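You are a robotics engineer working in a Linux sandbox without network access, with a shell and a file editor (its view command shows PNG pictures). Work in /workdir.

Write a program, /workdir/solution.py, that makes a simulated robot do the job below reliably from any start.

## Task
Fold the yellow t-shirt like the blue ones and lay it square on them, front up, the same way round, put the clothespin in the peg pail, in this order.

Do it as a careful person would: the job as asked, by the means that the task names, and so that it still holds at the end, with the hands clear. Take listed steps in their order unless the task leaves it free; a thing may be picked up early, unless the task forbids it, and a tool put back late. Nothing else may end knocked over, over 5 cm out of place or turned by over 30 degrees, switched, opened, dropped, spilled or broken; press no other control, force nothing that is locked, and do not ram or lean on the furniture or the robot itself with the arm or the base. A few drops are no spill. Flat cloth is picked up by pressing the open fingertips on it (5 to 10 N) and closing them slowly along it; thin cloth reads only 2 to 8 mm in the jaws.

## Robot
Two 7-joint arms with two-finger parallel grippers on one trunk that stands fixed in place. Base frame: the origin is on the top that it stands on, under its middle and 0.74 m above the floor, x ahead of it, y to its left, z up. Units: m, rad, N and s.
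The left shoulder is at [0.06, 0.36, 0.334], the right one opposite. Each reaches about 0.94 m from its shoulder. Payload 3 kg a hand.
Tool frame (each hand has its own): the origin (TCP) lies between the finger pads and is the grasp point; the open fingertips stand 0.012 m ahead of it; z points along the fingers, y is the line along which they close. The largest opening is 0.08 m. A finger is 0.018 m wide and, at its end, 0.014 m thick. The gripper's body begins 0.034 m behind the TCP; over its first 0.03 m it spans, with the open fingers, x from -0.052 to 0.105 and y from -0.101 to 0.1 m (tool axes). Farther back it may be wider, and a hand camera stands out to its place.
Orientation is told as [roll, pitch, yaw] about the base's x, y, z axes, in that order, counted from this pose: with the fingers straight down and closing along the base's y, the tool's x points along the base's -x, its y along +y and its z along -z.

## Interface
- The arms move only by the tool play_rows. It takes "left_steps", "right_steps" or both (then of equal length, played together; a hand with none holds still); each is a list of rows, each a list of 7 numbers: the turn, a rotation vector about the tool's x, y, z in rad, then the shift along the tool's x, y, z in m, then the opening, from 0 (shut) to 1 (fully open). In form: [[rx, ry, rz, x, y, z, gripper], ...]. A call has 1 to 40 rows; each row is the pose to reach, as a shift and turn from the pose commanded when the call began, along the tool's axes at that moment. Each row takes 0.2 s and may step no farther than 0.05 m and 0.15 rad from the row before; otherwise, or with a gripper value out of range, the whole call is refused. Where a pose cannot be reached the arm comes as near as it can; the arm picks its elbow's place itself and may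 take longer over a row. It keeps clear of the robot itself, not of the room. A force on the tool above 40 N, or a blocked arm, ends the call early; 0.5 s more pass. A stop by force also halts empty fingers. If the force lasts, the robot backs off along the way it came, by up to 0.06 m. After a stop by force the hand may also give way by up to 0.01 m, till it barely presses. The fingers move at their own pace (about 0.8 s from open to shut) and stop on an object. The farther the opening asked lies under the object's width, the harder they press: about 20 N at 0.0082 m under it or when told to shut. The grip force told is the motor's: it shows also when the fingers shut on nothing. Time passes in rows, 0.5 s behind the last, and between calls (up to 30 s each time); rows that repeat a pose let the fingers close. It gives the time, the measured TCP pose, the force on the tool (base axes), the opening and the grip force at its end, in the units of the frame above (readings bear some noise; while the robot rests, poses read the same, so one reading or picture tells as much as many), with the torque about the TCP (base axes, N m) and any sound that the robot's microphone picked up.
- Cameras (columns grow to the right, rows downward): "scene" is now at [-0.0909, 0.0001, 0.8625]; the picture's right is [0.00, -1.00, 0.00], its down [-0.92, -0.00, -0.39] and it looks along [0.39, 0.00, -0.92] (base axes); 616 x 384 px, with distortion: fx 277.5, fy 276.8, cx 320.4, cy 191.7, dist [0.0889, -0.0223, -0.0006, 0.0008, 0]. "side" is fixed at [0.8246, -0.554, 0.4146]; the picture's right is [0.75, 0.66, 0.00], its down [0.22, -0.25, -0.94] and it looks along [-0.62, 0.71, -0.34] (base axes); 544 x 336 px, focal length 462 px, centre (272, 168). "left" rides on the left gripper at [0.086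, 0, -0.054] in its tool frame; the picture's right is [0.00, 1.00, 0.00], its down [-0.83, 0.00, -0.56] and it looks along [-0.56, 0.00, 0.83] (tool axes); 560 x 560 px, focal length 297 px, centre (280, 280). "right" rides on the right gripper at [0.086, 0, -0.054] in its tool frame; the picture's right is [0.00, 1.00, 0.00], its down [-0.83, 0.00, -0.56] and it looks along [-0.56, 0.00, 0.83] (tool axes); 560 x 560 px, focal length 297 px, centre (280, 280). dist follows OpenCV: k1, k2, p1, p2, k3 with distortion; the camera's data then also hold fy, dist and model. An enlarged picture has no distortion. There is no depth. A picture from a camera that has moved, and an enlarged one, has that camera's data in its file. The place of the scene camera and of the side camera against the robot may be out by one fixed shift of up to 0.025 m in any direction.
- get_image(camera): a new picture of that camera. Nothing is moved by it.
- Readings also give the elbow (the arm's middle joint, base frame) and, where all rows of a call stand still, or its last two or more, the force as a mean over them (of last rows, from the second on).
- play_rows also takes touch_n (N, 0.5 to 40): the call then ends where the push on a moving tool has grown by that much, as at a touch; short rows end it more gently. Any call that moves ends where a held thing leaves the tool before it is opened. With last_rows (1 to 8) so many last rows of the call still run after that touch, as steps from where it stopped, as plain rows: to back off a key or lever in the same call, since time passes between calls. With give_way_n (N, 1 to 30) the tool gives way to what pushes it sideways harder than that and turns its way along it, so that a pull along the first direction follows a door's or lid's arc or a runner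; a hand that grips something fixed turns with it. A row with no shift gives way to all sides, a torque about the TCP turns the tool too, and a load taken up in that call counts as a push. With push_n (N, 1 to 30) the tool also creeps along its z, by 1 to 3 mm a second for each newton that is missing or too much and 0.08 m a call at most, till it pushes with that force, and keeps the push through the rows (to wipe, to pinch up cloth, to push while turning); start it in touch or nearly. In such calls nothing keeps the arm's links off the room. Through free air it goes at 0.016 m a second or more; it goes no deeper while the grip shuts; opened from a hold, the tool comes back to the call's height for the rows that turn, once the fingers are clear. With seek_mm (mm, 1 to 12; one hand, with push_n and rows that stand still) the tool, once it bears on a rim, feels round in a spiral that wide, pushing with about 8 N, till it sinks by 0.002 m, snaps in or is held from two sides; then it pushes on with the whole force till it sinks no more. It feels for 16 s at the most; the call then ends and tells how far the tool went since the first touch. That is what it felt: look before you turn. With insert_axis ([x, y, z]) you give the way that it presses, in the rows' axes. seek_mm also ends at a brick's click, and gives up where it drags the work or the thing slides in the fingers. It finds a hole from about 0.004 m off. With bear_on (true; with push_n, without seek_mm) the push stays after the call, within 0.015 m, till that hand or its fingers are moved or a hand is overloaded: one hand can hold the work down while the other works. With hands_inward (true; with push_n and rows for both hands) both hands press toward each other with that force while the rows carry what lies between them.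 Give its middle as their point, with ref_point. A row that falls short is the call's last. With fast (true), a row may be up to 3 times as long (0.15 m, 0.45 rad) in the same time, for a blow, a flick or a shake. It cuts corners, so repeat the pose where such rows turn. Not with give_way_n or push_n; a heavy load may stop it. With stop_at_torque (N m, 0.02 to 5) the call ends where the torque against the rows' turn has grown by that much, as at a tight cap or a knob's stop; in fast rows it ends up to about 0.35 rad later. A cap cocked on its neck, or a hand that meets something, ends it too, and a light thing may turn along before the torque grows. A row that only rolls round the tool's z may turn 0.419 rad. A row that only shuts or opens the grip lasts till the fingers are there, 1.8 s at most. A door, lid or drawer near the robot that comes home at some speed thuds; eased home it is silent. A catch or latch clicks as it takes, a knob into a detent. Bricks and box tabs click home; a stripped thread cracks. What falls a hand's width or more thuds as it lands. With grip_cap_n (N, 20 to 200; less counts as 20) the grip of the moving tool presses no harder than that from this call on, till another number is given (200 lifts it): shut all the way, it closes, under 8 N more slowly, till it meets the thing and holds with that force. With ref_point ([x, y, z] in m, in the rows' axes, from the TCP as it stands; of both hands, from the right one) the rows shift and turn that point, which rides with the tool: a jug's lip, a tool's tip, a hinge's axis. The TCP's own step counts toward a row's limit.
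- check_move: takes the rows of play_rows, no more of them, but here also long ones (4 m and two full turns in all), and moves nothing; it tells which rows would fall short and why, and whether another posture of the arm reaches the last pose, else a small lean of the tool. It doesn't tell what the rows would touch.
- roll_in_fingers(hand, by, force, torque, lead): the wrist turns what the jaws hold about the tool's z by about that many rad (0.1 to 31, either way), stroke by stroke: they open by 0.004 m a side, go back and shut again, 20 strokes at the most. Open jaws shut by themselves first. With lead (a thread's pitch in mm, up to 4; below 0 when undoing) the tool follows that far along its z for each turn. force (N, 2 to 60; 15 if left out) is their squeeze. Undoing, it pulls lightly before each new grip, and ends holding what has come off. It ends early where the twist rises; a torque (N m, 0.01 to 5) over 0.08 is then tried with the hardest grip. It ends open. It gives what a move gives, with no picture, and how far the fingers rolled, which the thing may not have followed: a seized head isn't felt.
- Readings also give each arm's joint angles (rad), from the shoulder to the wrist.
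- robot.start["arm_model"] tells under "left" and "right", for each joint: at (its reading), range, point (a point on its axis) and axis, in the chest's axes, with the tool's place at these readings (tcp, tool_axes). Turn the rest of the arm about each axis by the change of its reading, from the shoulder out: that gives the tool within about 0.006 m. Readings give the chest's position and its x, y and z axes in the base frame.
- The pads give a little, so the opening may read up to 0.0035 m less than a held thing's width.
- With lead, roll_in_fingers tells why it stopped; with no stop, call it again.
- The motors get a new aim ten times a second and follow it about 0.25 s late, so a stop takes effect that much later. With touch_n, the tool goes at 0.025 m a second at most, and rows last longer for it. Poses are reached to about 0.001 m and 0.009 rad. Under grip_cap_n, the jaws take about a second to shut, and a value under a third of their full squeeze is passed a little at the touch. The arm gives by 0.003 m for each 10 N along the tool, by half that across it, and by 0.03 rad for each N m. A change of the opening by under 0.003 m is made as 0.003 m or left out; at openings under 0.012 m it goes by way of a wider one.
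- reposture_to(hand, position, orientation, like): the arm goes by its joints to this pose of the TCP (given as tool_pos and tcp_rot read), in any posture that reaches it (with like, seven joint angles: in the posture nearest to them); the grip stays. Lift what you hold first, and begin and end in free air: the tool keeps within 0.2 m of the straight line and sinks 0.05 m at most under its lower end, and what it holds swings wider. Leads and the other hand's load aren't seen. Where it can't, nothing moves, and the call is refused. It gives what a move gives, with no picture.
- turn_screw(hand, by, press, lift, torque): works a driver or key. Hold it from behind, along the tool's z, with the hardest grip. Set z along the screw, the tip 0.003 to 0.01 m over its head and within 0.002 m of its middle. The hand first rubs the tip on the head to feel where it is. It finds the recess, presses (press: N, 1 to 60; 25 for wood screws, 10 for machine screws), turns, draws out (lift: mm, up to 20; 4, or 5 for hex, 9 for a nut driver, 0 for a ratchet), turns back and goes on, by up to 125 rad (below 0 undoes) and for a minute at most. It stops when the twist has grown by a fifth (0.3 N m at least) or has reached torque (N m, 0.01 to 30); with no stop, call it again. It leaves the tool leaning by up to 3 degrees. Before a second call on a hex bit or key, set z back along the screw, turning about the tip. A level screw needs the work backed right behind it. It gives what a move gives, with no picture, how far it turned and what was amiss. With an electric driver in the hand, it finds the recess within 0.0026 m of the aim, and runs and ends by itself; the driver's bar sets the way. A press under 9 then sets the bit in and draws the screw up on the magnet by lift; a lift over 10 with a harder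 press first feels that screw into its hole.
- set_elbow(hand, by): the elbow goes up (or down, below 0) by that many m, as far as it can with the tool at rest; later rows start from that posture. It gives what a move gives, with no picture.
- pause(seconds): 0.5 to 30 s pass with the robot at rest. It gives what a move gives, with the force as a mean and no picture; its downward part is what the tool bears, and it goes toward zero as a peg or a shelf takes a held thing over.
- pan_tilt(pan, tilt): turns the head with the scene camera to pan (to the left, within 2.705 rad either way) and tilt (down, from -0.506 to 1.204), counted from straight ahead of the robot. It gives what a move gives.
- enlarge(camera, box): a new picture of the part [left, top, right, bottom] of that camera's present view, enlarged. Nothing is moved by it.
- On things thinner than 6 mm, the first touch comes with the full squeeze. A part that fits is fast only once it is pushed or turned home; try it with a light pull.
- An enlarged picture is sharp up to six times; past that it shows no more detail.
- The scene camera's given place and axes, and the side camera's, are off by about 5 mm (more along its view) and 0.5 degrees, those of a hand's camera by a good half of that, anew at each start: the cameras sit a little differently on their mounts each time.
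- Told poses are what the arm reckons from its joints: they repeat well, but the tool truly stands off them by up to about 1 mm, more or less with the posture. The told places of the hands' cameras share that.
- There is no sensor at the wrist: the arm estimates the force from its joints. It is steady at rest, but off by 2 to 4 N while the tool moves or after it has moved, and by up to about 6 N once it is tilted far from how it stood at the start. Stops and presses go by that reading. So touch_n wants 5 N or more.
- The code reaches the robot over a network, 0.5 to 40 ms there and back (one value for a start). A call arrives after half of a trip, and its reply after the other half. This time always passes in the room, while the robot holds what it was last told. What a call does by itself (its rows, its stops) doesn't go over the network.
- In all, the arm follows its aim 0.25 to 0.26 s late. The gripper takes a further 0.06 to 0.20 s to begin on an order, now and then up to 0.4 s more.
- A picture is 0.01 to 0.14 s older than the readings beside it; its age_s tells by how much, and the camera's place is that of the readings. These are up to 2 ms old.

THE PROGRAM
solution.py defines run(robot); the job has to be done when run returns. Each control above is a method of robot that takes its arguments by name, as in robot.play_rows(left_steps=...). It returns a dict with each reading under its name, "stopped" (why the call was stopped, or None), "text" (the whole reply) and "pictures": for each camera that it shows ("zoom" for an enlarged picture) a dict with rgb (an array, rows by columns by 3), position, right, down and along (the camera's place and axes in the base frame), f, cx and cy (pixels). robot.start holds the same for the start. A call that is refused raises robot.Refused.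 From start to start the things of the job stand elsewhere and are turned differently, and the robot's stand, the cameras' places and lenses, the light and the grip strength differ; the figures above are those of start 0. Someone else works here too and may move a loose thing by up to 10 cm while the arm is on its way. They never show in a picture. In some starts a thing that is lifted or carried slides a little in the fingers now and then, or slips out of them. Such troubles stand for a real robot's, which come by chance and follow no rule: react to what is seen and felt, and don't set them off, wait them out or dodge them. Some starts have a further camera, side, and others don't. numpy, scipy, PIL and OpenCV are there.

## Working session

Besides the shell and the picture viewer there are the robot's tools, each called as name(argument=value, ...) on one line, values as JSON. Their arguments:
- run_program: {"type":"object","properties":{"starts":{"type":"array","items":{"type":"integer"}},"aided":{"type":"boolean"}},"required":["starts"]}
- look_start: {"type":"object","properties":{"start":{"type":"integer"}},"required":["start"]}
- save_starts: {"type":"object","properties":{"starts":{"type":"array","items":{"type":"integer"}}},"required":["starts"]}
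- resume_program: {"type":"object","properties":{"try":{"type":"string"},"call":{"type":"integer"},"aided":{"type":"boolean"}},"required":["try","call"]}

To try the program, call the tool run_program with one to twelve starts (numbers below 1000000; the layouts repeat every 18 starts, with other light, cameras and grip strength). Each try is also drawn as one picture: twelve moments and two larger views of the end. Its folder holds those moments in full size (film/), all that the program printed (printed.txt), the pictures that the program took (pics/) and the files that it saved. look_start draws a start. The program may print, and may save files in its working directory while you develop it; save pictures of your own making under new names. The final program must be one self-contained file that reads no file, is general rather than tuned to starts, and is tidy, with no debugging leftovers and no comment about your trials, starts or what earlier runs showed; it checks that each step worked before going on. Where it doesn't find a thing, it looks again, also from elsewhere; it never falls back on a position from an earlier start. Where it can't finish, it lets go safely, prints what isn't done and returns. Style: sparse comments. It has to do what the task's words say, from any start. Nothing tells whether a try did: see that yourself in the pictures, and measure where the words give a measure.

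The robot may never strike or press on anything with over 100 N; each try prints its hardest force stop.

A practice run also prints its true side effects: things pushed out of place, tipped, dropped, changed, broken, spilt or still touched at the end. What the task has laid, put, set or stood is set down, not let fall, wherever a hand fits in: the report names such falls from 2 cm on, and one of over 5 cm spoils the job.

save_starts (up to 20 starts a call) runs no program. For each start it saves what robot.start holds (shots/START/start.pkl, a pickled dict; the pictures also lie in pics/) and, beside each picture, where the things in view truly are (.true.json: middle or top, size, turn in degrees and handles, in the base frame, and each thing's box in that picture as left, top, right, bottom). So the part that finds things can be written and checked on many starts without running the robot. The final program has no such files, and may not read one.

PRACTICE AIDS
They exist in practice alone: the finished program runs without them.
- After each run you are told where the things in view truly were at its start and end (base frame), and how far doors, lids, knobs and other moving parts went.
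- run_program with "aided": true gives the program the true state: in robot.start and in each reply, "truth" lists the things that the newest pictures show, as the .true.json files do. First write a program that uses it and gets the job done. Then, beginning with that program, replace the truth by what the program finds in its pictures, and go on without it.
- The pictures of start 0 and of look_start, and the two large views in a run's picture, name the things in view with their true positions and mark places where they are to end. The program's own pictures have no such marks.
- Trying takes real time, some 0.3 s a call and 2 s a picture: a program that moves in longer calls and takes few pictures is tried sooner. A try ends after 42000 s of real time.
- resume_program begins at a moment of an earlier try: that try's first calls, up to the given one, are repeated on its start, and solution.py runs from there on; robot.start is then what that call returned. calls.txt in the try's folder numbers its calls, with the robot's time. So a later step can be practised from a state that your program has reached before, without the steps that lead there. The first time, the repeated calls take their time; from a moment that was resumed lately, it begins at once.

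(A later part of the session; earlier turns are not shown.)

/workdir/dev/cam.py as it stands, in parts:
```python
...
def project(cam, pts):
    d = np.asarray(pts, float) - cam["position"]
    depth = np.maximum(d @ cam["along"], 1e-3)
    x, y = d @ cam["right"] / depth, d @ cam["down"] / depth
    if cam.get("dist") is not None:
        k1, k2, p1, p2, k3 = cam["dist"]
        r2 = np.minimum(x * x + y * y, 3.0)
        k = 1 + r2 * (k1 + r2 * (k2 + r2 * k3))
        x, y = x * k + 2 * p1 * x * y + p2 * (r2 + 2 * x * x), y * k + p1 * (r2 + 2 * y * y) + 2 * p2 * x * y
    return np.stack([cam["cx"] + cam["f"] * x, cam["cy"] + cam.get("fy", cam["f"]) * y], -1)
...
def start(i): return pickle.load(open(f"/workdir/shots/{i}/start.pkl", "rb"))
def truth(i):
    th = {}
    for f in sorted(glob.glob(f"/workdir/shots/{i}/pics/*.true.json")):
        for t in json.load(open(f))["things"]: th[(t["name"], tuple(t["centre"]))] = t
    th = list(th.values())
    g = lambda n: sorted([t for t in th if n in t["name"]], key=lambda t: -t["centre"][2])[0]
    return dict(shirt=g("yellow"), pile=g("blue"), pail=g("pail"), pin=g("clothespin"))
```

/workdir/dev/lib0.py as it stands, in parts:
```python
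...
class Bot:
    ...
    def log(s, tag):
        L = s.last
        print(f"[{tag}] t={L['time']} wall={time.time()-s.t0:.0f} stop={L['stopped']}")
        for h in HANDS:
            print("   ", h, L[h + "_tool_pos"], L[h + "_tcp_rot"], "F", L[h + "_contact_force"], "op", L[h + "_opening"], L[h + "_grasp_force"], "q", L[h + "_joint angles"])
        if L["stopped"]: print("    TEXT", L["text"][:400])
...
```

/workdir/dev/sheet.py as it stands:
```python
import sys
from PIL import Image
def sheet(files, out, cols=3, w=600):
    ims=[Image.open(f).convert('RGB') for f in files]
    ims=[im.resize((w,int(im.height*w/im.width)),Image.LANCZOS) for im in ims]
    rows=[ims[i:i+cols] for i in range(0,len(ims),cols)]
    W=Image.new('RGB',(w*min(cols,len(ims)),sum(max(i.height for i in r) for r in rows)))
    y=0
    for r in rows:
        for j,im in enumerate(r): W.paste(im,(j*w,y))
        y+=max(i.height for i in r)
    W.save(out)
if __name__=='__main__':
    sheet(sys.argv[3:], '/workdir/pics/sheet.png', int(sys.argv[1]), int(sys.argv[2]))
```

View /workdir/pics/sheet.png

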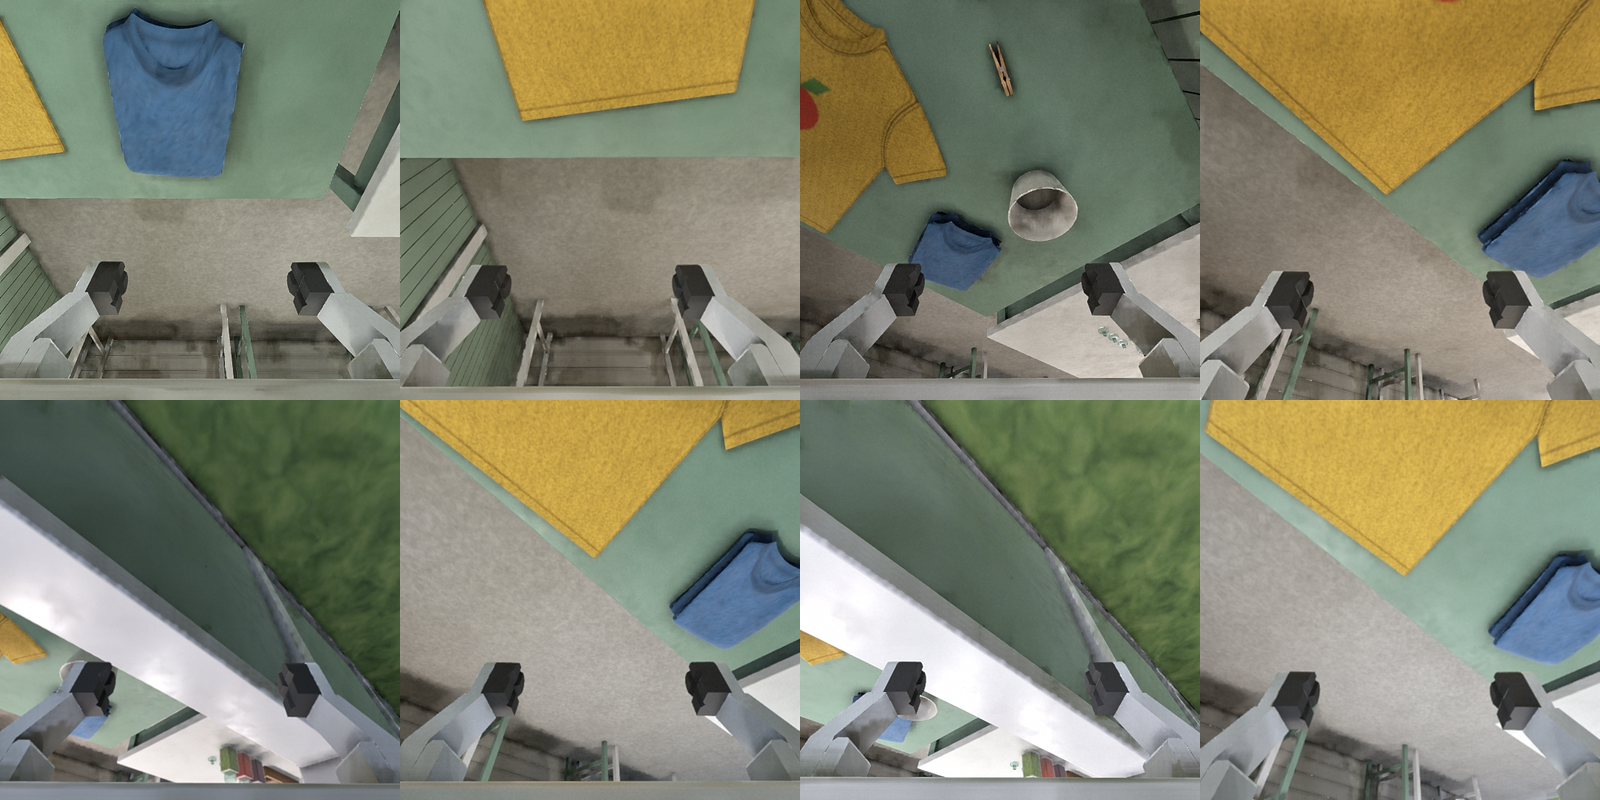

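```bash
cd /workdir/dev; python3 -c "
from cam import *
for i in range(18):
    s=start(i)
    print(i, s['left_tool_pos'], s['left_tcp_rot'], s['left_joint angles'], s['left_elbow'], '|', s['right_tool_pos'], s['right_tcp_rot'], s['right_joint angles'], s['head pan, tilt'], 'side' in s['pictures'])
"; python3 sheet.py 3 640 ../shots/7/pics/*side.png ../shots/11/pics/*side.png ../shots/2/pics/*side.png ../runs/009_start15/pics/*scene.png 2>&1 | tail -1; ls ../runs/009_start15/pics ../shots/{2,7,10,11,13,15,16}/pics
```

```text
0 [0.5043, 0.2885, 0.3189] [0.0, 0.0, 0.0] [0.082, -0.278, 0.075, 2.409, 0.024, 1.011, 0.141] [0.0521, 0.3541, 0.66] | [0.604, -0.1691, 0.3035] [0.0, 0.0, 0.002] [0.258, 0.112, 0.082, 2.004, -0.01, 1.026, 0.344] [0.002, 1.173] True
1 [0.5067, 0.2543, 0.2423] [0.0, -0.002, 0.002] [-0.026, -0.143, 0.258, 2.482, 0.051, 0.796, 0.195] [0.0939, 0.34, 0.6579] | [0.5848, -0.2078, 0.2637] [0.0, 0.0, 0.0] [0.206, 0.073, 0.077, 2.164, -0.007, 0.904, 0.288] [-0.127, 1.07] True
2 [0.3295, 0.4585, 0.328] [0.0, 0.0, 0.0] [0.072, -0.93, -0.38, 2.808, -0.319, 1.243, -0.058] [-0.1452, 0.405, 0.5839] | [0.4816, 0.0591, 0.2654] [0.0, 0.0, 0.0] [0.695, 0.206, 0.093, 1.981, -0.023, 0.956, 0.798] [0.185, 1.157] True
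3 [0.4915, 0.4715, 0.3423] [0.0, 0.0, 0.0] [-0.257, -0.314, 0.003, 2.382, 0.0, 1.073, -0.253] [0.041, 0.355, 0.66] | [0.5757, -0.115, 0.273] [0.0, 0.0, 0.0] [0.349, 0.129, 0.096, 2.063, -0.016, 0.949, 0.454] [-0.009, 1.138] True
4 [0.4316, 0.5148, 0.3367] [0.0, 0.0, 0.0] [-0.464, -0.449, 0.065, 2.517, 0.031, 1.073, -0.422] [0.0061, 0.327, 0.6541] | [0.6314, 0.0434, 0.2375] [0.0, 0.0, -0.002] [0.586, 0.553, 0.035, 1.527, -0.021, 1.061, 0.628] [0.159, 1.133] True
5 [0.5707, 0.4015, 0.289] [0.0, -0.002, 0.0] [-0.094, -0.056, 0.014, 2.253, 0.0, 0.944, -0.08] [0.124, 0.3649, 0.6539] | [0.5071, -0.0837, 0.2329] [0.0, 0.0, -0.002] [0.475, 0.063, 0.08, 2.267, -0.007, 0.812, 0.56] [-0.211, 1.148] True
6 [0.6005, 0.2642, 0.3021] [0.0, 0.0, 0.0] [0.108, 0.033, 0.068, 2.108, -0.003, 1.0, 0.178] [0.1519, 0.344, 0.6471] | [0.5951, -0.1531, 0.2678] [0.0, -0.001, 0.0] [0.265, 0.145, 0.106, 2.059, -0.019, 0.937, 0.382] [-0.033, 1.105] True
7 [0.0682, 0.7799, 0.3354] [0.002, 0.0, 0.0] [-1.511, -0.389, -0.037, 2.47, -0.016, 1.059, -1.538] [0.0538, 0.3161, 0.658] | [0.551, 0.097, 0.318] [0.0, 0.0, 0.0] [0.677, 0.391, 0.087, 1.571, -0.035, 1.182, 0.771] [0.463, 1.126] True
8 [0.4954, 0.2288, 0.299] [0.0, 0.0, 0.0] [0.15, -0.241, 0.14, 2.424, 0.04, 0.955, 0.262] [0.0622, 0.3479, 0.6599] | [0.4929, -0.1843, 0.3267] [0.0, 0.0, 0.0] [0.253, -0.234, 0.126, 2.344, 0.035, 1.03, 0.36] [0.04, 1.107] True
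9 [0.5221, 0.2071, 0.3268] [0.0, 0.0, 0.0] [0.215, -0.175, 0.101, 2.283, 0.021, 1.033, 0.304] [0.0829, 0.3462, 0.6589] | [0.6468, -0.2254, 0.2354] [0.0, -0.002, -0.001] [0.133, 0.265, 0.098, 1.981, -0.033, 0.895, 0.248] [-0.182, 1.127] True
10 [0.4269, 0.5342, 0.342] [0.0, 0.0, 0.0] [-0.459, -0.44, 0.014, 2.496, 0.007, 1.086, -0.45] [0.0071, 0.3318, 0.655] | [0.5903, 0.0322, 0.2748] [0.0, 0.0, 0.0] [0.583, 0.387, 0.061, 1.689, -0.026, 1.065, 0.653] [0.469, 1.105] True
11 [0.0686, 0.7796, 0.3118] [0.0, 0.0, 0.0] [-1.506, -0.363, -0.04, 2.51, -0.017, 0.995, -1.536] [0.054, 0.325, 0.6589] | [0.5048, 0.0967, 0.298] [0.0, 0.0, 0.002] [0.717, 0.298, 0.089, 1.761, -0.03, 1.084, 0.817] [0.374, 1.114] True
12 [0.3851, 0.463, 0.2925] [0.0, 0.0, -0.002] [-0.335, -0.611, 0.028, 2.759, 0.019, 0.993, -0.323] [-0.0471, 0.32, 0.6399] | [0.5921, 0.0311, 0.3277] [0.0, 0.0, -0.002] [0.564, 0.349, 0.082, 1.607, -0.03, 1.187, 0.653] [0.103, 1.122] True
13 [0.0681, 0.7798, 0.3343] [0.0, 0.0, 0.001] [-1.553, -0.387, 0.002, 2.471, 0.002, 1.059, -1.552] [0.0589, 0.3172, 0.6581] | [0.4842, 0.0334, 0.3144] [0.0, 0.0, 0.0] [0.67, 0.106, 0.08, 1.981, -0.009, 1.054, 0.754] [0.274, 1.147] True
14 [0.5896, 0.2713, 0.2406] [0.0, 0.0, 0.0] [0.101, 0.08, 0.065, 2.22, -0.007, 0.841, 0.171] [0.167, 0.3439, 0.642] | [0.5617, -0.1054, 0.2721] [0.0, 0.0, 0.0] [0.384, 0.108, 0.087, 2.094, -0.012, 0.939, 0.478] [-0.063, 1.093] True
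15 [0.3089, 0.452, 0.3235] [0.0, 0.0, 0.0] [0.143, -1.052, -0.443, 2.857, -0.396, 1.312, 0.019] [-0.1698, 0.4291, 0.5552] | [0.4839, 0.0288, 0.2515] [-0.003, 0.0, 0.004] [0.646, 0.171, 0.099, 2.066, -0.024, 0.906, 0.756] [0.284, 1.136] True
16 [0.0685, 0.7798, 0.2629] [0.0, 0.0, 0.002] [-1.264, -0.302, -0.288, 2.58, -0.112, 0.855, -1.464] [0.032, 0.349, 0.6591] | [0.5128, 0.051, 0.2452] [0.0, 0.0, -0.002] [0.641, 0.279, 0.103, 1.932, -0.035, 0.932, 0.763] [0.374, 1.131] True
17 [0.5221, 0.3645, 0.3371] [0.0, 0.002, -0.002] [-0.016, -0.258, 0.005, 2.342, 0.002, 1.059, -0.012] [0.0591, 0.359, 0.6609] | [0.6655, -0.0791, 0.2734] [0.0, 0.0, 0.0] [0.344, 0.415, 0.105, 1.653, -0.049, 1.075, 0.464] [0.195, 1.169] True
../runs/009_start15/pics:
000_left.json
000_left.png
000_right.json
000_right.png
000_scene.json
000_scene.png
000_side.json
000_side.png
002_scene.json
002_scene.png
004_scene.json
004_scene.png
006_scene.json
006_scene.png

../shots/10/pics:
000_left.json
000_left.png
000_left.true.json
000_right.json
000_right.png
000_right.true.json
000_scene.json
000_scene.png
000_scene.true.json
000_side.json
000_side.png
000_side.true.json

../shots/11/pics:
000_left.json
000_left.png
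000_left.true.json
000_right.json
000_right.png
000_right.true.json
000_scene.json
000_scene.png
000_scene.true.json
000_side.json
000_side.png
000_side.true.json

../shots/13/pics:
000_left.json
000_left.png
000_left.true.json
000_right.json
000_right.png
000_right.true.json
000_scene.json
000_scene.png
000_scene.true.json
000_side.json
000_side.png
000_side.true.json

../shots/15/pics:
000_left.json
000_left.png
000_left.true.json
000_right.json
000_right.png
000_right.true.json
000_scene.json
000_scene.png
000_scene.true.json
000_side.json
000_side.png
000_side.true.json

../shots/16/pics:
000_left.json
000_left.png
000_left.true.json
000_right.json
000_right.png
000_right.true.json
000_scene.json
000_scene.png
000_scene.true.json
000_side.json
000_side.png
000_side.true.json

../shots/2/pics:
000_left.json
000_left.png
000_left.true.json
000_right.json
000_right.png
000_right.true.json
000_scene.json
000_scene.png
000_scene.true.json
000_side.json
000_side.png
000_side.true.json

../shots/7/pics:
000_left.json
000_left.png
000_left.true.json
000_right.json
000_right.png
000_right.true.json
000_scene.json
000_scene.png
000_scene.true.json
000_side.json
000_side.png
000_side.true.json
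```

View /workdir/pics/sheet.png

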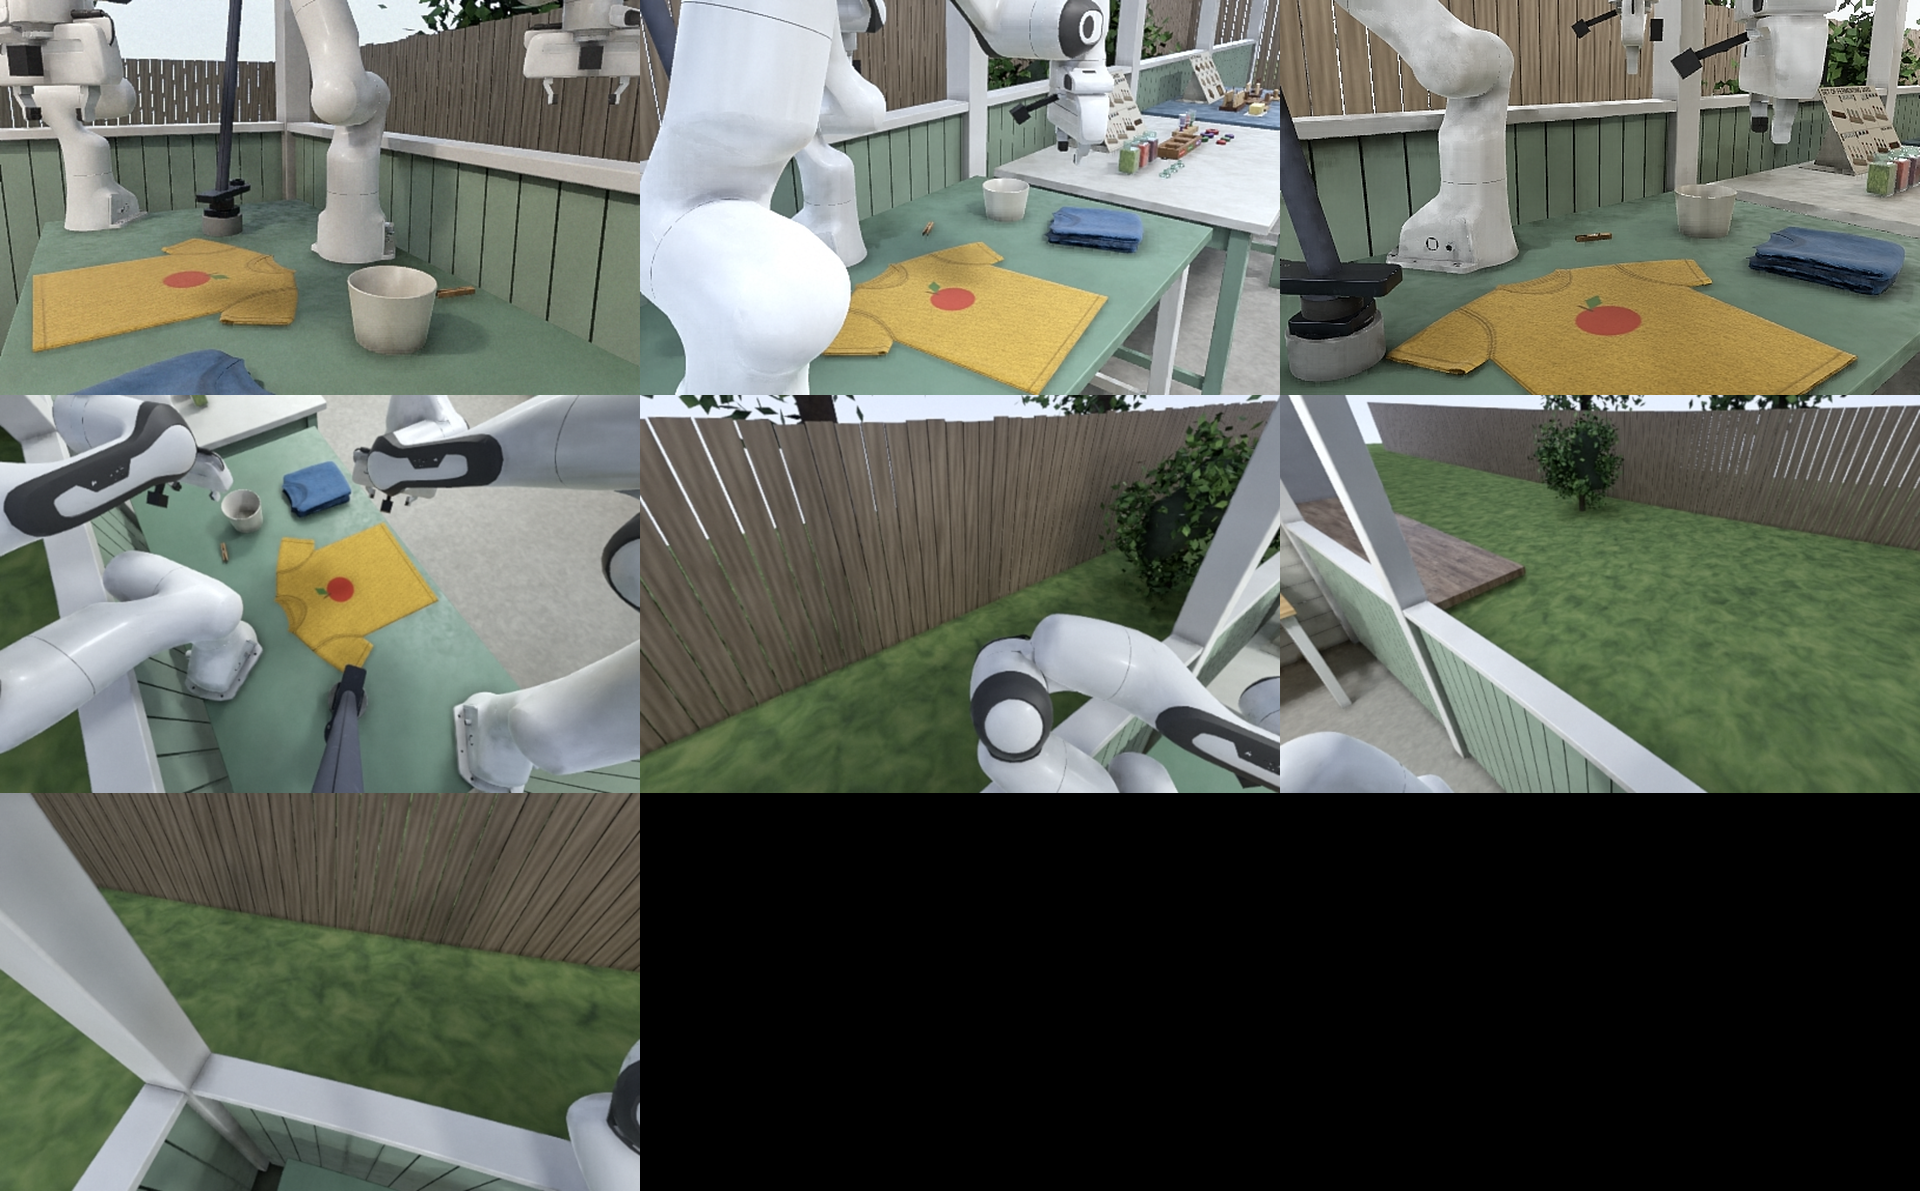

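```bash
mkdir -p /workdir/dev/src; cd /workdir/dev/src; cat > a_base.py <<'E'
"""Folds the yellow t-shirt, lays it on the blue pile, then puts the clothespin in the peg pail."""
import cv2
import numpy as np
from scipy import ndimage
from scipy.spatial.transform import Rotation

HANDS = ("left", "right")
SHOULDER = {"left": np.array([0.06, 0.36, 0.334]), "right": np.array([0.06, -0.36, 0.334])}
UP = np.array([0.0, 0.0, 1.0])
LAYER = 0.0016
PILE_TOP = 0.042
PAIL_TOP, PAIL_RADIUS = 0.085, 0.06

CELL = 0.002
GRID = np.stack(np.meshgrid(np.arange(-0.2, 1.0, CELL), np.arange(-0.8, 0.9, CELL), indexing="ij"), -1)


class Failed(Exception):
    pass


def unit(angle):
    return np.array([np.cos(angle), np.sin(angle)])


def heading(vector):
    return np.arctan2(vector[1], vector[0])


def wrap(angle, middle=0.0):
    return (angle - middle + np.pi) % (2 * np.pi) - np.pi + middle


class Frame:
    """A place on the table: u runs along the angle, w to the left of it."""

    def __init__(self, origin, angle):
        self.origin, self.angle = np.array(origin[:2], float), angle
        self.axes = np.array([unit(angle), unit(angle + np.pi / 2)])

    def at(self, u, w, z=0.0):
        return np.append(self.origin + np.array([u, w]) @ self.axes, z)

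    def local(self, points):
        return (np.asarray(points)[..., :2] - self.origin) @ self.axes.T

    def moved(self, u, w, turn=0.0):
        return Frame(self.at(u, w), self.angle + turn)

E
cat > b_see.py <<'E'

# Seeing

def project(camera, points):
    offset = points - np.asarray(camera["position"])
    depth = offset @ camera["along"]
    x, y = (offset @ camera[axis] / np.maximum(depth, 1e-3) for axis in ("right", "down"))
    r2 = x * x + y * y
    valid = (depth > 0.02) & (r2 < 3)
    if camera.get("dist") is not None:
        k1, k2, p1, p2, k3 = camera["dist"]
        k = 1 + r2 * (k1 + r2 * (k2 + r2 * k3))
        x, y = x * k + 2 * p1 * x * y + p2 * (r2 + 2 * x * x), y * k + p1 * (r2 + 2 * y * y) + 2 * p2 * x * y
    pixels = np.stack([camera["cx"] + camera["f"] * x, camera["cy"] + camera.get("fy", camera["f"]) * y], -1)
    return np.where(valid[..., None], pixels - 0.5, -9.0).astype(np.float32)


class View:
    """A picture laid out on the grid as if all of it lay at height z, sorted by colour."""

    def __init__(self, camera, z):
        pixels = project(camera, np.dstack([GRID, np.full(GRID.shape[:2], z)]))
        picture = cv2.GaussianBlur(camera["rgb"].astype(np.float32) / 255, (0, 0), 0.6)
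        rows, columns = picture.shape[:2]
        self.rgb = cv2.remap(picture, pixels, None, cv2.INTER_LINEAR)
        self.seen = (pixels.min(-1) > 1) & (pixels[..., 0] < columns - 2) & (pixels[..., 1] < rows - 2)
        hue, sat, value = cv2.split(cv2.cvtColor(self.rgb, cv2.COLOR_RGB2HSV))

        def colour(low, high, least, most=1.0):
            return self.seen & ((hue - low) % 360 < high - low) & (sat > least) & (sat <= most) & (value > 0.06)

        self.value = value
        self.yellow = colour(33, 62, 0.42)
        self.red = colour(-15, 14, 0.45)
        self.cloth = self.yellow | self.red | colour(14, 33, 0.58) | colour(62, 150, 0.42)
        self.blue = colour(195, 235, 0.36)
        self.table = colour(62, 190, 0.06, 0.42)
        self.wood = colour(10, 40, 0.27, 0.72)
        self.white = self.seen & (sat < 0.25) & ~colour(80, 190, 0.085)


def blob(mask, weight=None):
    """The connected part of the mask that holds the most weight, with its holes filled."""
    labels, count = ndimage.label(ndimage.binary_opening(mask))
    if not count:
        return np.zeros_like(mask)
    totals = np.bincount(labels.ravel(), (mask if weight is None else weight).ravel())
    return ndimage.binary_fill_holes(labels == 1 + np.argmax(totals[1:]))


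def fuse(views, colour):
    """Where the views on average put a colour; cells that a view can't judge don't count."""
    votes, known = np.zeros((2, *GRID.shape[:2]), np.float32)
    for view in views:
        judged = view.cloth | view.blue | view.table
        votes += cv2.GaussianBlur(getattr(view, colour).astype(np.float32), (0, 0), 2.5)
        known += cv2.GaussianBlur(judged.astype(np.float32), (0, 0), 2.5)
    anywhere = np.any([getattr(view, colour) for view in views], 0)
    return anywhere & (votes > 0.5 * known)


def cloth_in(views):
    return blob(fuse(views, "cloth"), np.any([view.yellow for view in views], 0))


def area(mask):
    return mask.sum() * CELL ** 2


def inset(mask, distance):
    return ndimage.distance_transform_edt(mask) * CELL > distance


def border(points, axis, sign, low, high):
    """The outermost points to one side, one for each slice from low to high along the other axis."""
    found = []
    for start in np.arange(low, high, 2 * CELL):
        part = points[np.abs(points[:, 1 - axis] - start - CELL) < CELL]
        if len(part):
            found.append(part[np.argmax(sign * part[:, axis])])
    if len(found) < 2:
        raise Failed("the cloth's edge is not where it should be")
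    return np.array(found)


def edge(points, axis, sign, low, high):
    return np.median(border(points, axis, sign, low, high)[:, axis])


def slope(line, axis):
    """A robust slope of a border along the given axis against the other one."""
    half = len(line) // 2
    step = line[half:2 * half] - line[:half]
    return np.median(step[:, axis] / step[:, 1 - axis])


class Shirt:
    """The flat shirt. Its frame lies at the back of the neck, with u toward the hem."""

    def __init__(self, mask):
        points = GRID[mask]
        if area(mask) < 0.08:
            raise Failed("the yellow shirt is not in view")
        middle, sample = points.mean(0), points[::23]

        def symmetry(angle):
            frame = Frame(middle, angle)
            return lookup(mask, frame.origin + frame.local(sample) * [1, -1] @ frame.axes).mean()

        frame = Frame(middle, max(np.radians(np.arange(0, 180, 1.0)), key=symmetry))
        local = frame.local(points)
        if local[np.abs(local[:, 1]) > 0.85 * np.abs(local[:, 1]).max(), 0].mean() > 0:
            frame = frame.moved(0, 0, np.pi)
        for _ in range(2):
            local = frame.local(points)
            hem = edge(local, 0, 1, -0.1, 0.1)
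            sides = [border(local, 1, sign, hem - 0.22, hem - 0.02) for sign in (1, -1)]
            turn = (slope(sides[0], 1) + slope(sides[1], 1) - 2 * slope(border(local, 0, 1, -0.13, 0.13), 0)) / 4
            left, right = (np.median(side[:, 1]) for side in sides)
            frame = frame.moved(edge(local, 0, -1, -0.02, 0.02), (left + right) / 2, turn)
        self.frame, self.points = frame, frame.local(points)
        self.length = edge(self.points, 0, 1, -0.1, 0.1)
        self.half = (left - right) / 2
        self.span = np.abs(self.points[:, 1]).max()


def lookup(image, points):
    index = np.round((points[..., :2] - GRID[0, 0]) / CELL).astype(int)
    return image[np.clip(index[..., 0], 0, image.shape[0] - 1), np.clip(index[..., 1], 0, image.shape[1] - 1)]


class Box:
    """A folded garment: the frame lies in its middle, with u from the collar toward the fold."""

    def __init__(self, mask, angle):
        points = GRID[mask]
        frame = Frame(points.mean(0), angle)
        for _ in range(3):
            local = frame.local(points)
            sides = [border(local, 1, sign, -0.08, 0.08) for sign in (1, -1)]
            far = border(local, 0, 1, -0.065, 0.065)
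            left, right = (np.median(side[:, 1]) for side in sides)
            near = np.percentile(border(local, 0, -1, -0.08, 0.08)[:, 0], 25)
            turn = (slope(sides[0], 1) + slope(sides[1], 1) - slope(far, 0)) / 3
            self.length, self.width = np.median(far[:, 0]) - near, left - right
            frame = frame.moved(near + self.length / 2, (left + right) / 2, turn)
        self.frame, self.mask, self.points = frame, mask, frame.local(points)


def find_pile(views):
    mask = blob(fuse(views, "blue"))
    if not 0.025 < area(mask) < 0.08:
        raise Failed("the blue pile is not in view")
    _, (a, b), degrees = cv2.minAreaRect(GRID[mask].astype(np.float32))
    box = Box(mask, np.radians(degrees if a > b else degrees + 90))
    # The collar's seams make its end the less even one.
    local, lines = box.frame.local(GRID), np.zeros(2)
    for view in views:
        relief = np.abs(ndimage.gaussian_laplace(np.log(view.value + 0.02), 2.0))
        zones = [inset(view.blue, 0.014) & (np.abs(local[..., 1]) < 0.06) & (np.abs(local[..., 0] - end * 0.07) < 0.03)
                 for end in (-1, 1)]
        if min(zone.sum() for zone in zones) > 300:
            lines += [relief[zone].mean() for zone in zones]
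    box.lines = lines
    return Box(mask, box.frame.angle + (np.pi if lines[1] > lines[0] else 0))

E
cd ..; cat > t_see.py <<'E'
import sys,time
exec(open('src/a_base.py').read()+open('src/b_see.py').read())
import cam as C
tiles=[]
for i in range(18):
    s=C.start(i); t=C.truth(i); t0=time.time()
    v=View(s['pictures']['scene'],0.003); sh=Shirt(cloth_in([v]))
    c=np.array(t['shirt']['own_corners']); n=np.array(t['shirt']['neck']); a=heading((c[0]+c[1])/2-n)
    v2=View(s['pictures']['scene'],0.035); p=find_pile([v2])
    print(i,'shirt err',(sh.frame.origin-n[:2]).round(3),round(np.degrees(wrap(sh.frame.angle-a)),1),'L %.3f half %.3f span %.3f'%(sh.length,sh.half,sh.span),
      '| pile err',(p.frame.origin-t['pile']['centre'][:2]).round(3),round(np.degrees(wrap(p.frame.angle-np.radians(t['pile']['yaw']-90))),1),'%.3f %.3f'%(p.length,p.width),(p.lines.max()/p.lines.min()).round(2),'t %.1f'%(time.time()-t0))
    if i in (0,2,7,10,17,16):
        im=(v.rgb*255).astype(np.uint8); o=im.copy()//3
        o[v.table]=(0,120,0); o[v.white]=(200,200,200); o[v.wood]=(255,0,255); o[v.cloth]=(255,255,0); o[v.blue]=(0,0,255)
        tiles.append(np.vstack([im[::-1,::-1],o[::-1,::-1]])[::2,::2])
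C.Image.fromarray(np.vstack([np.hstack(tiles[:3]),np.hstack(tiles[3:])])).save('/workdir/pics/t.png')
E
python3 t_see.py
```

```text
Traceback (most recent call last):
  File "/workdir/dev/t_see.py", line 11, in <module>
    '| pile err',(p.frame.origin-t['pile']['centre'][:2]).round(3),round(np.degrees(wrap(p.frame.angle-np.radians(t['pile']['yaw']-90))),1),'%.3f %.3f'%(p.length,p.width),(p.lines.max()/p.lines.min()).round(2),'t %.1f'%(time.time()-t0))
                                                                                                                                                                            ^^^^^^^
AttributeError: 'Box' object has no attribute 'lines'
```

View /workdir/pics/t.png

```text
The path /workdir/pics/t.png does not exist. Please provide a valid path.
```

```bash
cd /workdir/dev; python3 - <<'E'
s=open('src/b_see.py').read()
s=s.replace("""    box.lines = lines
    return Box(mask, box.frame.angle + (np.pi if lines[1] > lines[0] else 0))
""","""    box = Box(mask, box.frame.angle + (np.pi if lines[1] > lines[0] else 0))
    box.lines = lines
    return box
""")
open('src/b_see.py','w').write(s)
E
python3 t_see.py
```

```text
0 shirt err [ 0.001 -0.008] 0.5 L 0.435 half 0.165 span 0.258 | pile err [-0.013 -0.009] 1.0 0.221 0.178 5.84 t 0.6
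1 shirt err [-0.009  0.018] -0.2 L 0.431 half 0.164 span 0.260 | pile err [-0.021  0.011] -4.4 0.211 0.163 7.39 t 0.4
2 shirt err [ 0.002 -0.024] -0.4 L 0.431 half 0.164 span 0.253 | pile err [-0.018 -0.033] -1.2 0.215 0.185 5.0 t 0.6
3 shirt err [0.013 0.002] -0.0 L 0.445 half 0.168 span 0.261 | pile err [ 0.002 -0.003] -2.1 0.213 0.174 3.92 t 0.4
4 shirt err [ 0.006 -0.   ] 0.2 L 0.436 half 0.166 span 0.259 | pile err [-0.003 -0.007] -0.3 0.225 0.179 5.31 t 0.4
5 shirt err [ 0.002 -0.011] 0.4 L 0.432 half 0.164 span 0.259 | pile err [-0.013 -0.017] 0.4 0.223 0.184 6.6 t 0.4
6 shirt err [-0.014 -0.002] 0.1 L 0.433 half 0.166 span 0.259 | pile err [-0.025 -0.003] 0.1 0.220 0.177 6.07 t 0.4
7 shirt err [-0.008  0.   ] 0.2 L 0.436 half 0.166 span 0.260 | pile err [-0.019 -0.002] -1.0 0.220 0.190 4.79 t 0.4
8 shirt err [-0.     0.004] 0.0 L 0.440 half 0.167 span 0.260 | pile err [-0.01   0.003] -0.5 0.217 0.187 3.89 t 0.4
9 shirt err [ 0.003 -0.017] -0.4 L 0.441 half 0.168 span 0.262 | pile err [-0.001 -0.017] 0.3 0.225 0.175 8.18 t 0.5Traceback (most recent call last):
  File "/workdir/dev/t_see.py", line 9, in <module>
    v2=View(s['pictures']['scene'],0.035); p=find_pile([v2])
                                             ~~~~~~~~~^^^^^^
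  File "<string>", line 202, in find_pile
Failed: the blue pile is not in view
```

View /workdir/pics/t.png

```text
The path /workdir/pics/t.png does not exist. Please provide a valid path.
```

```bash
cd /workdir/dev; cat > t_pile.py <<'E'
exec(open('src/a_base.py').read()+open('src/b_see.py').read())
import cam as C
tiles=[]
for i,name in [(0,'scene'),(1,'scene'),(10,'scene'),(0,'left'),(1,'left'),(5,'left'),(8,'left'),(17,'left')]:
    s=C.start(i); t=C.truth(i)
    v=View(s['pictures'][name],0.04)
    c=np.round((np.array(t['pile']['centre'][:2])-GRID[0,0])/CELL).astype(int)
    sl=np.s_[c[0]-80:c[0]+80,c[1]-80:c[1]+80]
    im=(v.rgb*255).astype(np.uint8); o=im.copy()//3
    o[v.table]=(0,120,0); o[v.white]=(200,200,200); o[v.wood]=(255,0,255); o[v.cloth]=(255,255,0); o[v.blue]=(0,0,255)
    sat=cv2.cvtColor(v.rgb,cv2.COLOR_RGB2HSV)[...,1]
    T=cv2.resize(np.vstack([im[sl][::-1,::-1],o[sl][::-1,::-1],np.dstack([(sat*255).astype(np.uint8)]*3)[sl][::-1,::-1]]),None,fx=1.5,fy=1.5)
    f=Frame(t['pile']['centre'],np.radians(t['pile']['yaw']-90))
    P=np.array([f.at(a*0.1145,b*0.0945)[:2] for a,b in [(1,1),(1,-1),(-1,-1),(-1,1)]])
    px=(119-(P-t['pile']['centre'][:2])/CELL*1.5)[:,::-1]
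    cv2.polylines(T,[px.round().astype(np.int32)],True,(255,0,0))
    tiles.append(T)
C.Image.fromarray(np.hstack(tiles)).save('/workdir/pics/t.png')
E
python3 t_pile.py
```

```text
(no output)
```

View /workdir/pics/t.png

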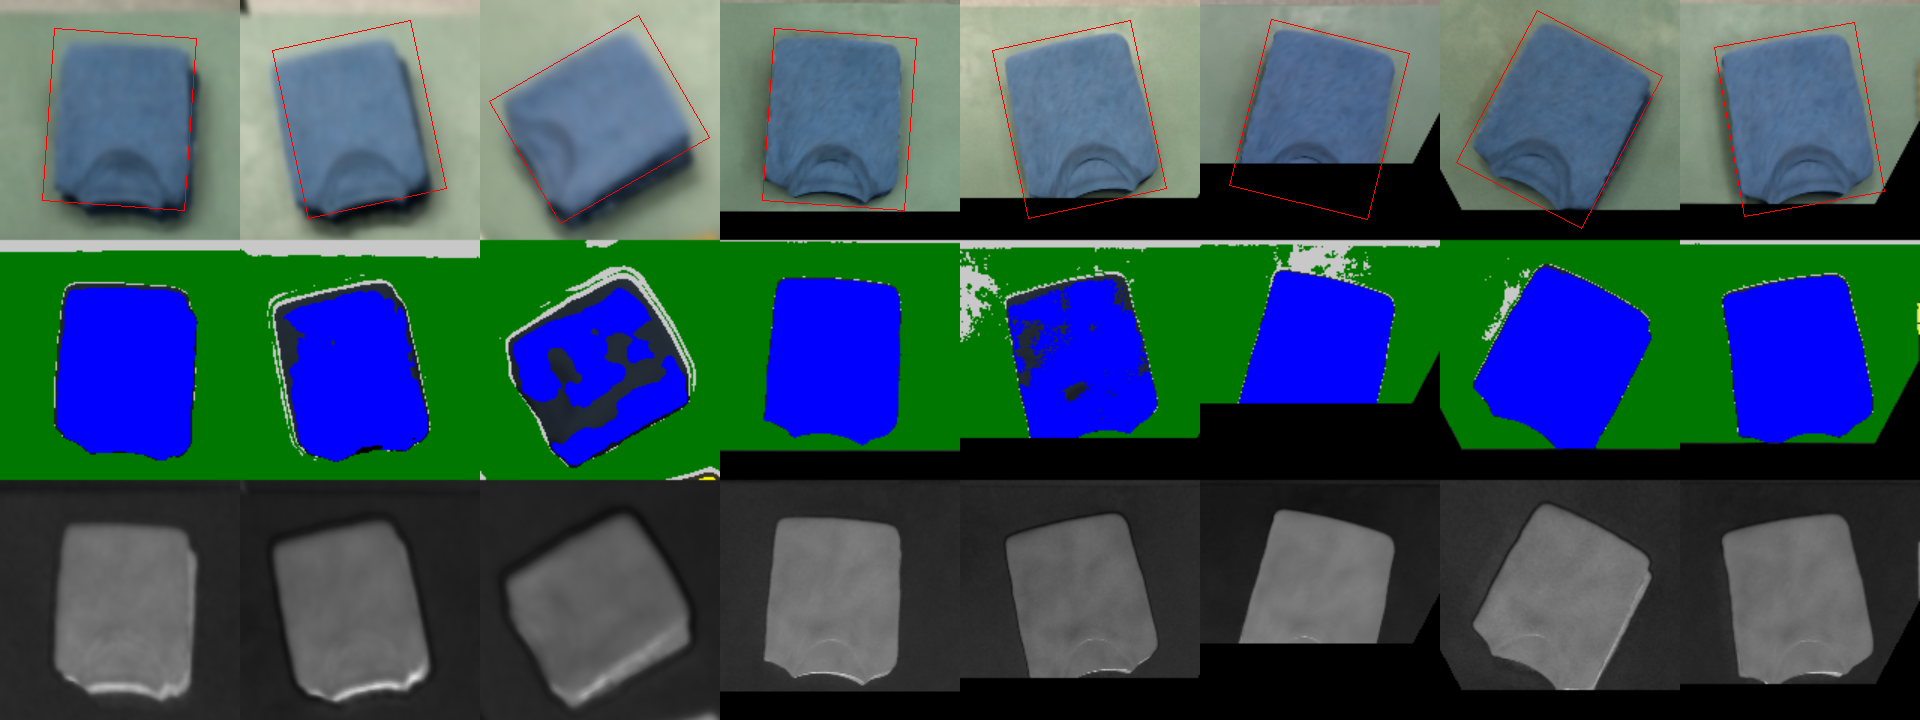

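```bash
cd /workdir/dev; sed -i 's/self.blue = colour(195, 235, 0.36)/self.blue = colour(192, 240, 0.22)/' src/b_see.py; python3 t_see.py
```

```text
0 shirt err [ 0.001 -0.008] 0.5 L 0.435 half 0.165 span 0.258 | pile err [-0.01  -0.008] 0.6 0.228 0.184 5.82 t 0.4
1 shirt err [-0.009  0.018] -0.2 L 0.431 half 0.164 span 0.260 | pile err [-0.015  0.013] -0.6 0.224 0.179 7.29 t 0.4
2 shirt err [ 0.002 -0.024] -0.4 L 0.431 half 0.164 span 0.253 | pile err [-0.014 -0.033] -1.1 0.222 0.191 5.54 t 0.4
3 shirt err [0.013 0.002] -0.0 L 0.445 half 0.168 span 0.261 | pile err [ 0.008 -0.001] 1.3 0.227 0.185 4.29 t 0.4
4 shirt err [ 0.006 -0.   ] 0.2 L 0.436 half 0.166 span 0.259 | pile err [-0.001 -0.006] -0.2 0.231 0.186 5.08 t 0.4
5 shirt err [ 0.002 -0.011] 0.4 L 0.432 half 0.164 span 0.259 | pile err [-0.012 -0.017] 0.7 0.230 0.190 6.54 t 0.4
6 shirt err [-0.014 -0.002] 0.1 L 0.433 half 0.166 span 0.259 | pile err [-0.023 -0.002] 0.1 0.228 0.184 6.12 t 0.4
7 shirt err [-0.008  0.   ] 0.2 L 0.436 half 0.166 span 0.260 | pile err [-0.016 -0.002] -0.2 0.229 0.200 5.13 t 0.4
8 shirt err [-0.     0.004] 0.0 L 0.440 half 0.167 span 0.260 | pile err [-0.007  0.004] -0.3 0.225 0.195 4.38 t 0.4
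9 shirt err [ 0.003 -0.017] -0.4 L 0.441 half 0.168 span 0.262 | pile err [ 0.002 -0.015] -0.0 0.234 0.183 7.86 t 0.5
10 shirt err [-0.002  0.006] 0.2 L 0.437 half 0.166 span 0.259 | pile err [-0.012  0.002] -0.2 0.212 0.197 3.14 t 0.5
11 shirt err [ 0.018 -0.011] 0.1 L 0.442 half 0.168 span 0.260 | pile err [ 0.02  -0.008] 0.1 0.238 0.201 4.87 t 0.4
12 shirt err [-0.001  0.02 ] -0.0 L 0.442 half 0.167 span 0.260 | pile err [-0.004  0.024] 0.0 0.229 0.193 5.39 t 0.4
13 shirt err [0.002 0.006] -0.1 L 0.440 half 0.168 span 0.262 | pile err [0.001 0.004] -0.8 0.224 0.211 3.07 t 0.4
14 shirt err [ 0.009 -0.01 ] -0.4 L 0.443 half 0.168 span 0.262 | pile err [ 0.006 -0.011] 0.1 0.236 0.188 4.77 t 0.4
15 shirt err [0.001 0.006] 0.0 L 0.435 half 0.165 span 0.258 | pile err [-0.005  0.004] -0.1 0.224 0.204 4.73 t 0.4
16 shirt err [0.    0.014] 0.3 L 0.438 half 0.166 span 0.260 | pile err [-0.002  0.017] 0.2 0.235 0.208 4.73 t 0.4
17 shirt err [ 0.003 -0.012] -0.4 L 0.441 half 0.167 span 0.261 | pile err [ 0.002 -0.014] -0.2 0.232 0.181 6.78 t 0.4
```

View /workdir/pics/t.png

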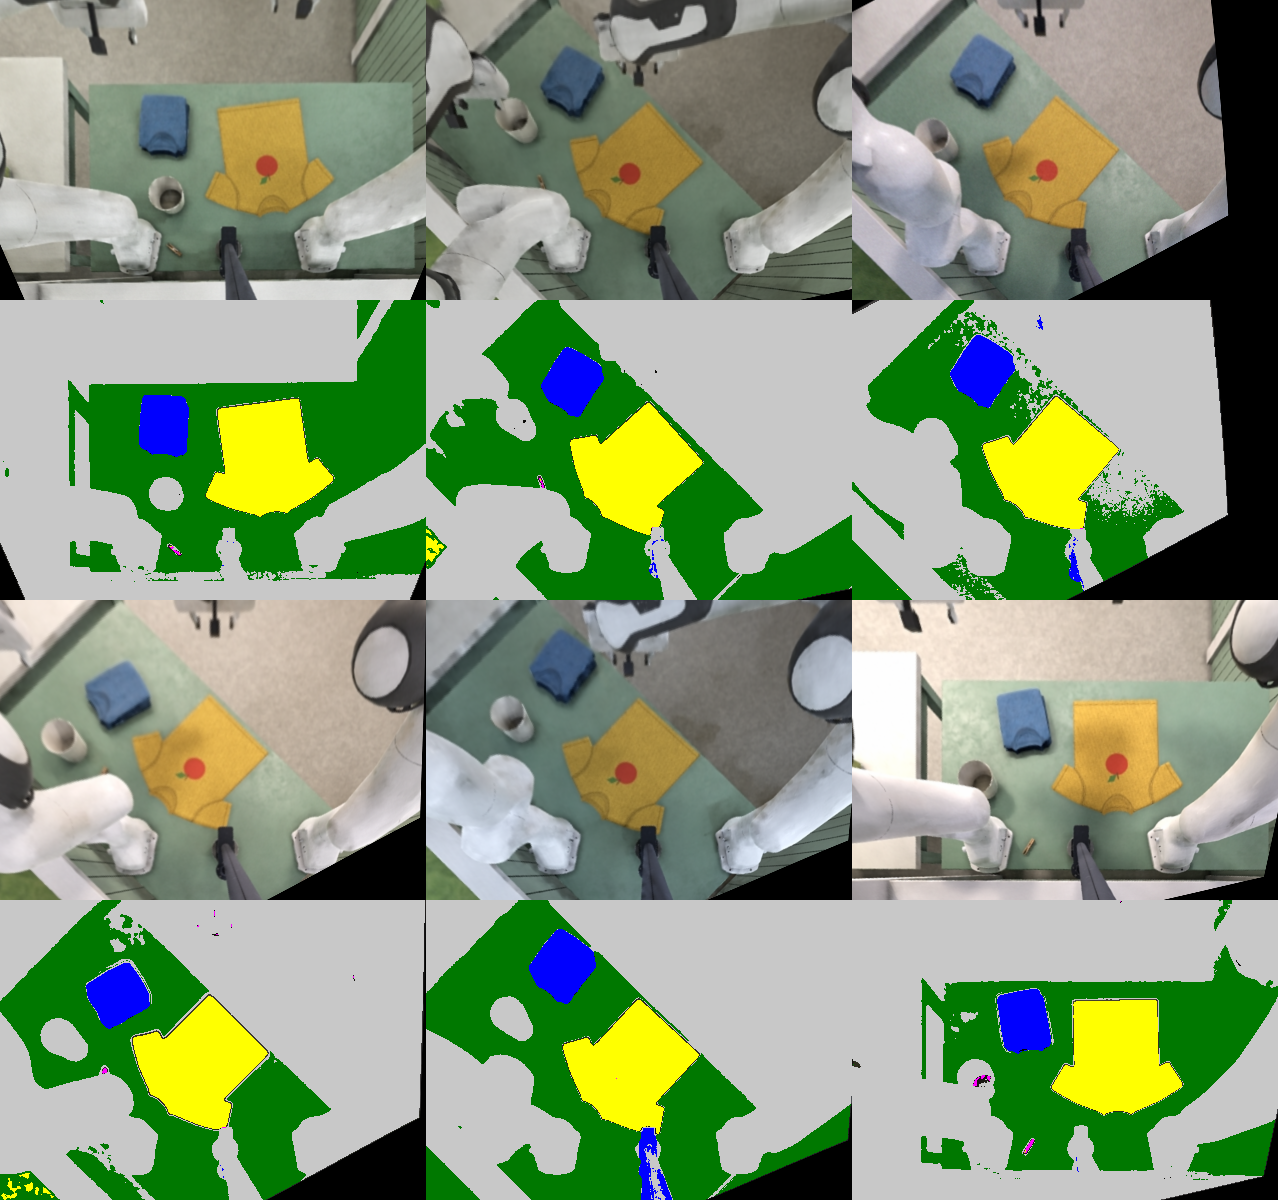

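```bash
cd /workdir/dev; cat > t_chroma.py <<'E'
import cam as C, numpy as np, cv2
tiles=[]
for i,name in [(7,'scene'),(16,'scene'),(17,'scene'),(10,'scene'),(1,'left'),(2,'left'),(15,'left'),(12,'left')]:
    im=C.start(i)['pictures'][name]['rgb']
    L=np.log(cv2.GaussianBlur(im.astype(np.float32),(0,0),1.0)+3)
    g=L[...,1]-(L[...,0]+L[...,2])/2; w=(L[...,0]-L[...,2])
    G=cv2.applyColorMap(np.clip((g+0.05)/0.3*255,0,255).astype(np.uint8),cv2.COLORMAP_JET)[...,::-1]
    W=cv2.applyColorMap(np.clip((w+0.75)/1.5*255,0,255).astype(np.uint8),cv2.COLORMAP_JET)[...,::-1]
    tiles.append(np.vstack([cv2.resize(x,(480,300)) if name=='scene' else cv2.resize(x[:350],(480,300)) for x in (im,G,W)]))
C.Image.fromarray(np.vstack([np.hstack(tiles[:4]),np.hstack(tiles[4:])])).save('/workdir/pics/t.png')
E
python3 t_chroma.py
```

```text
(no output)
```

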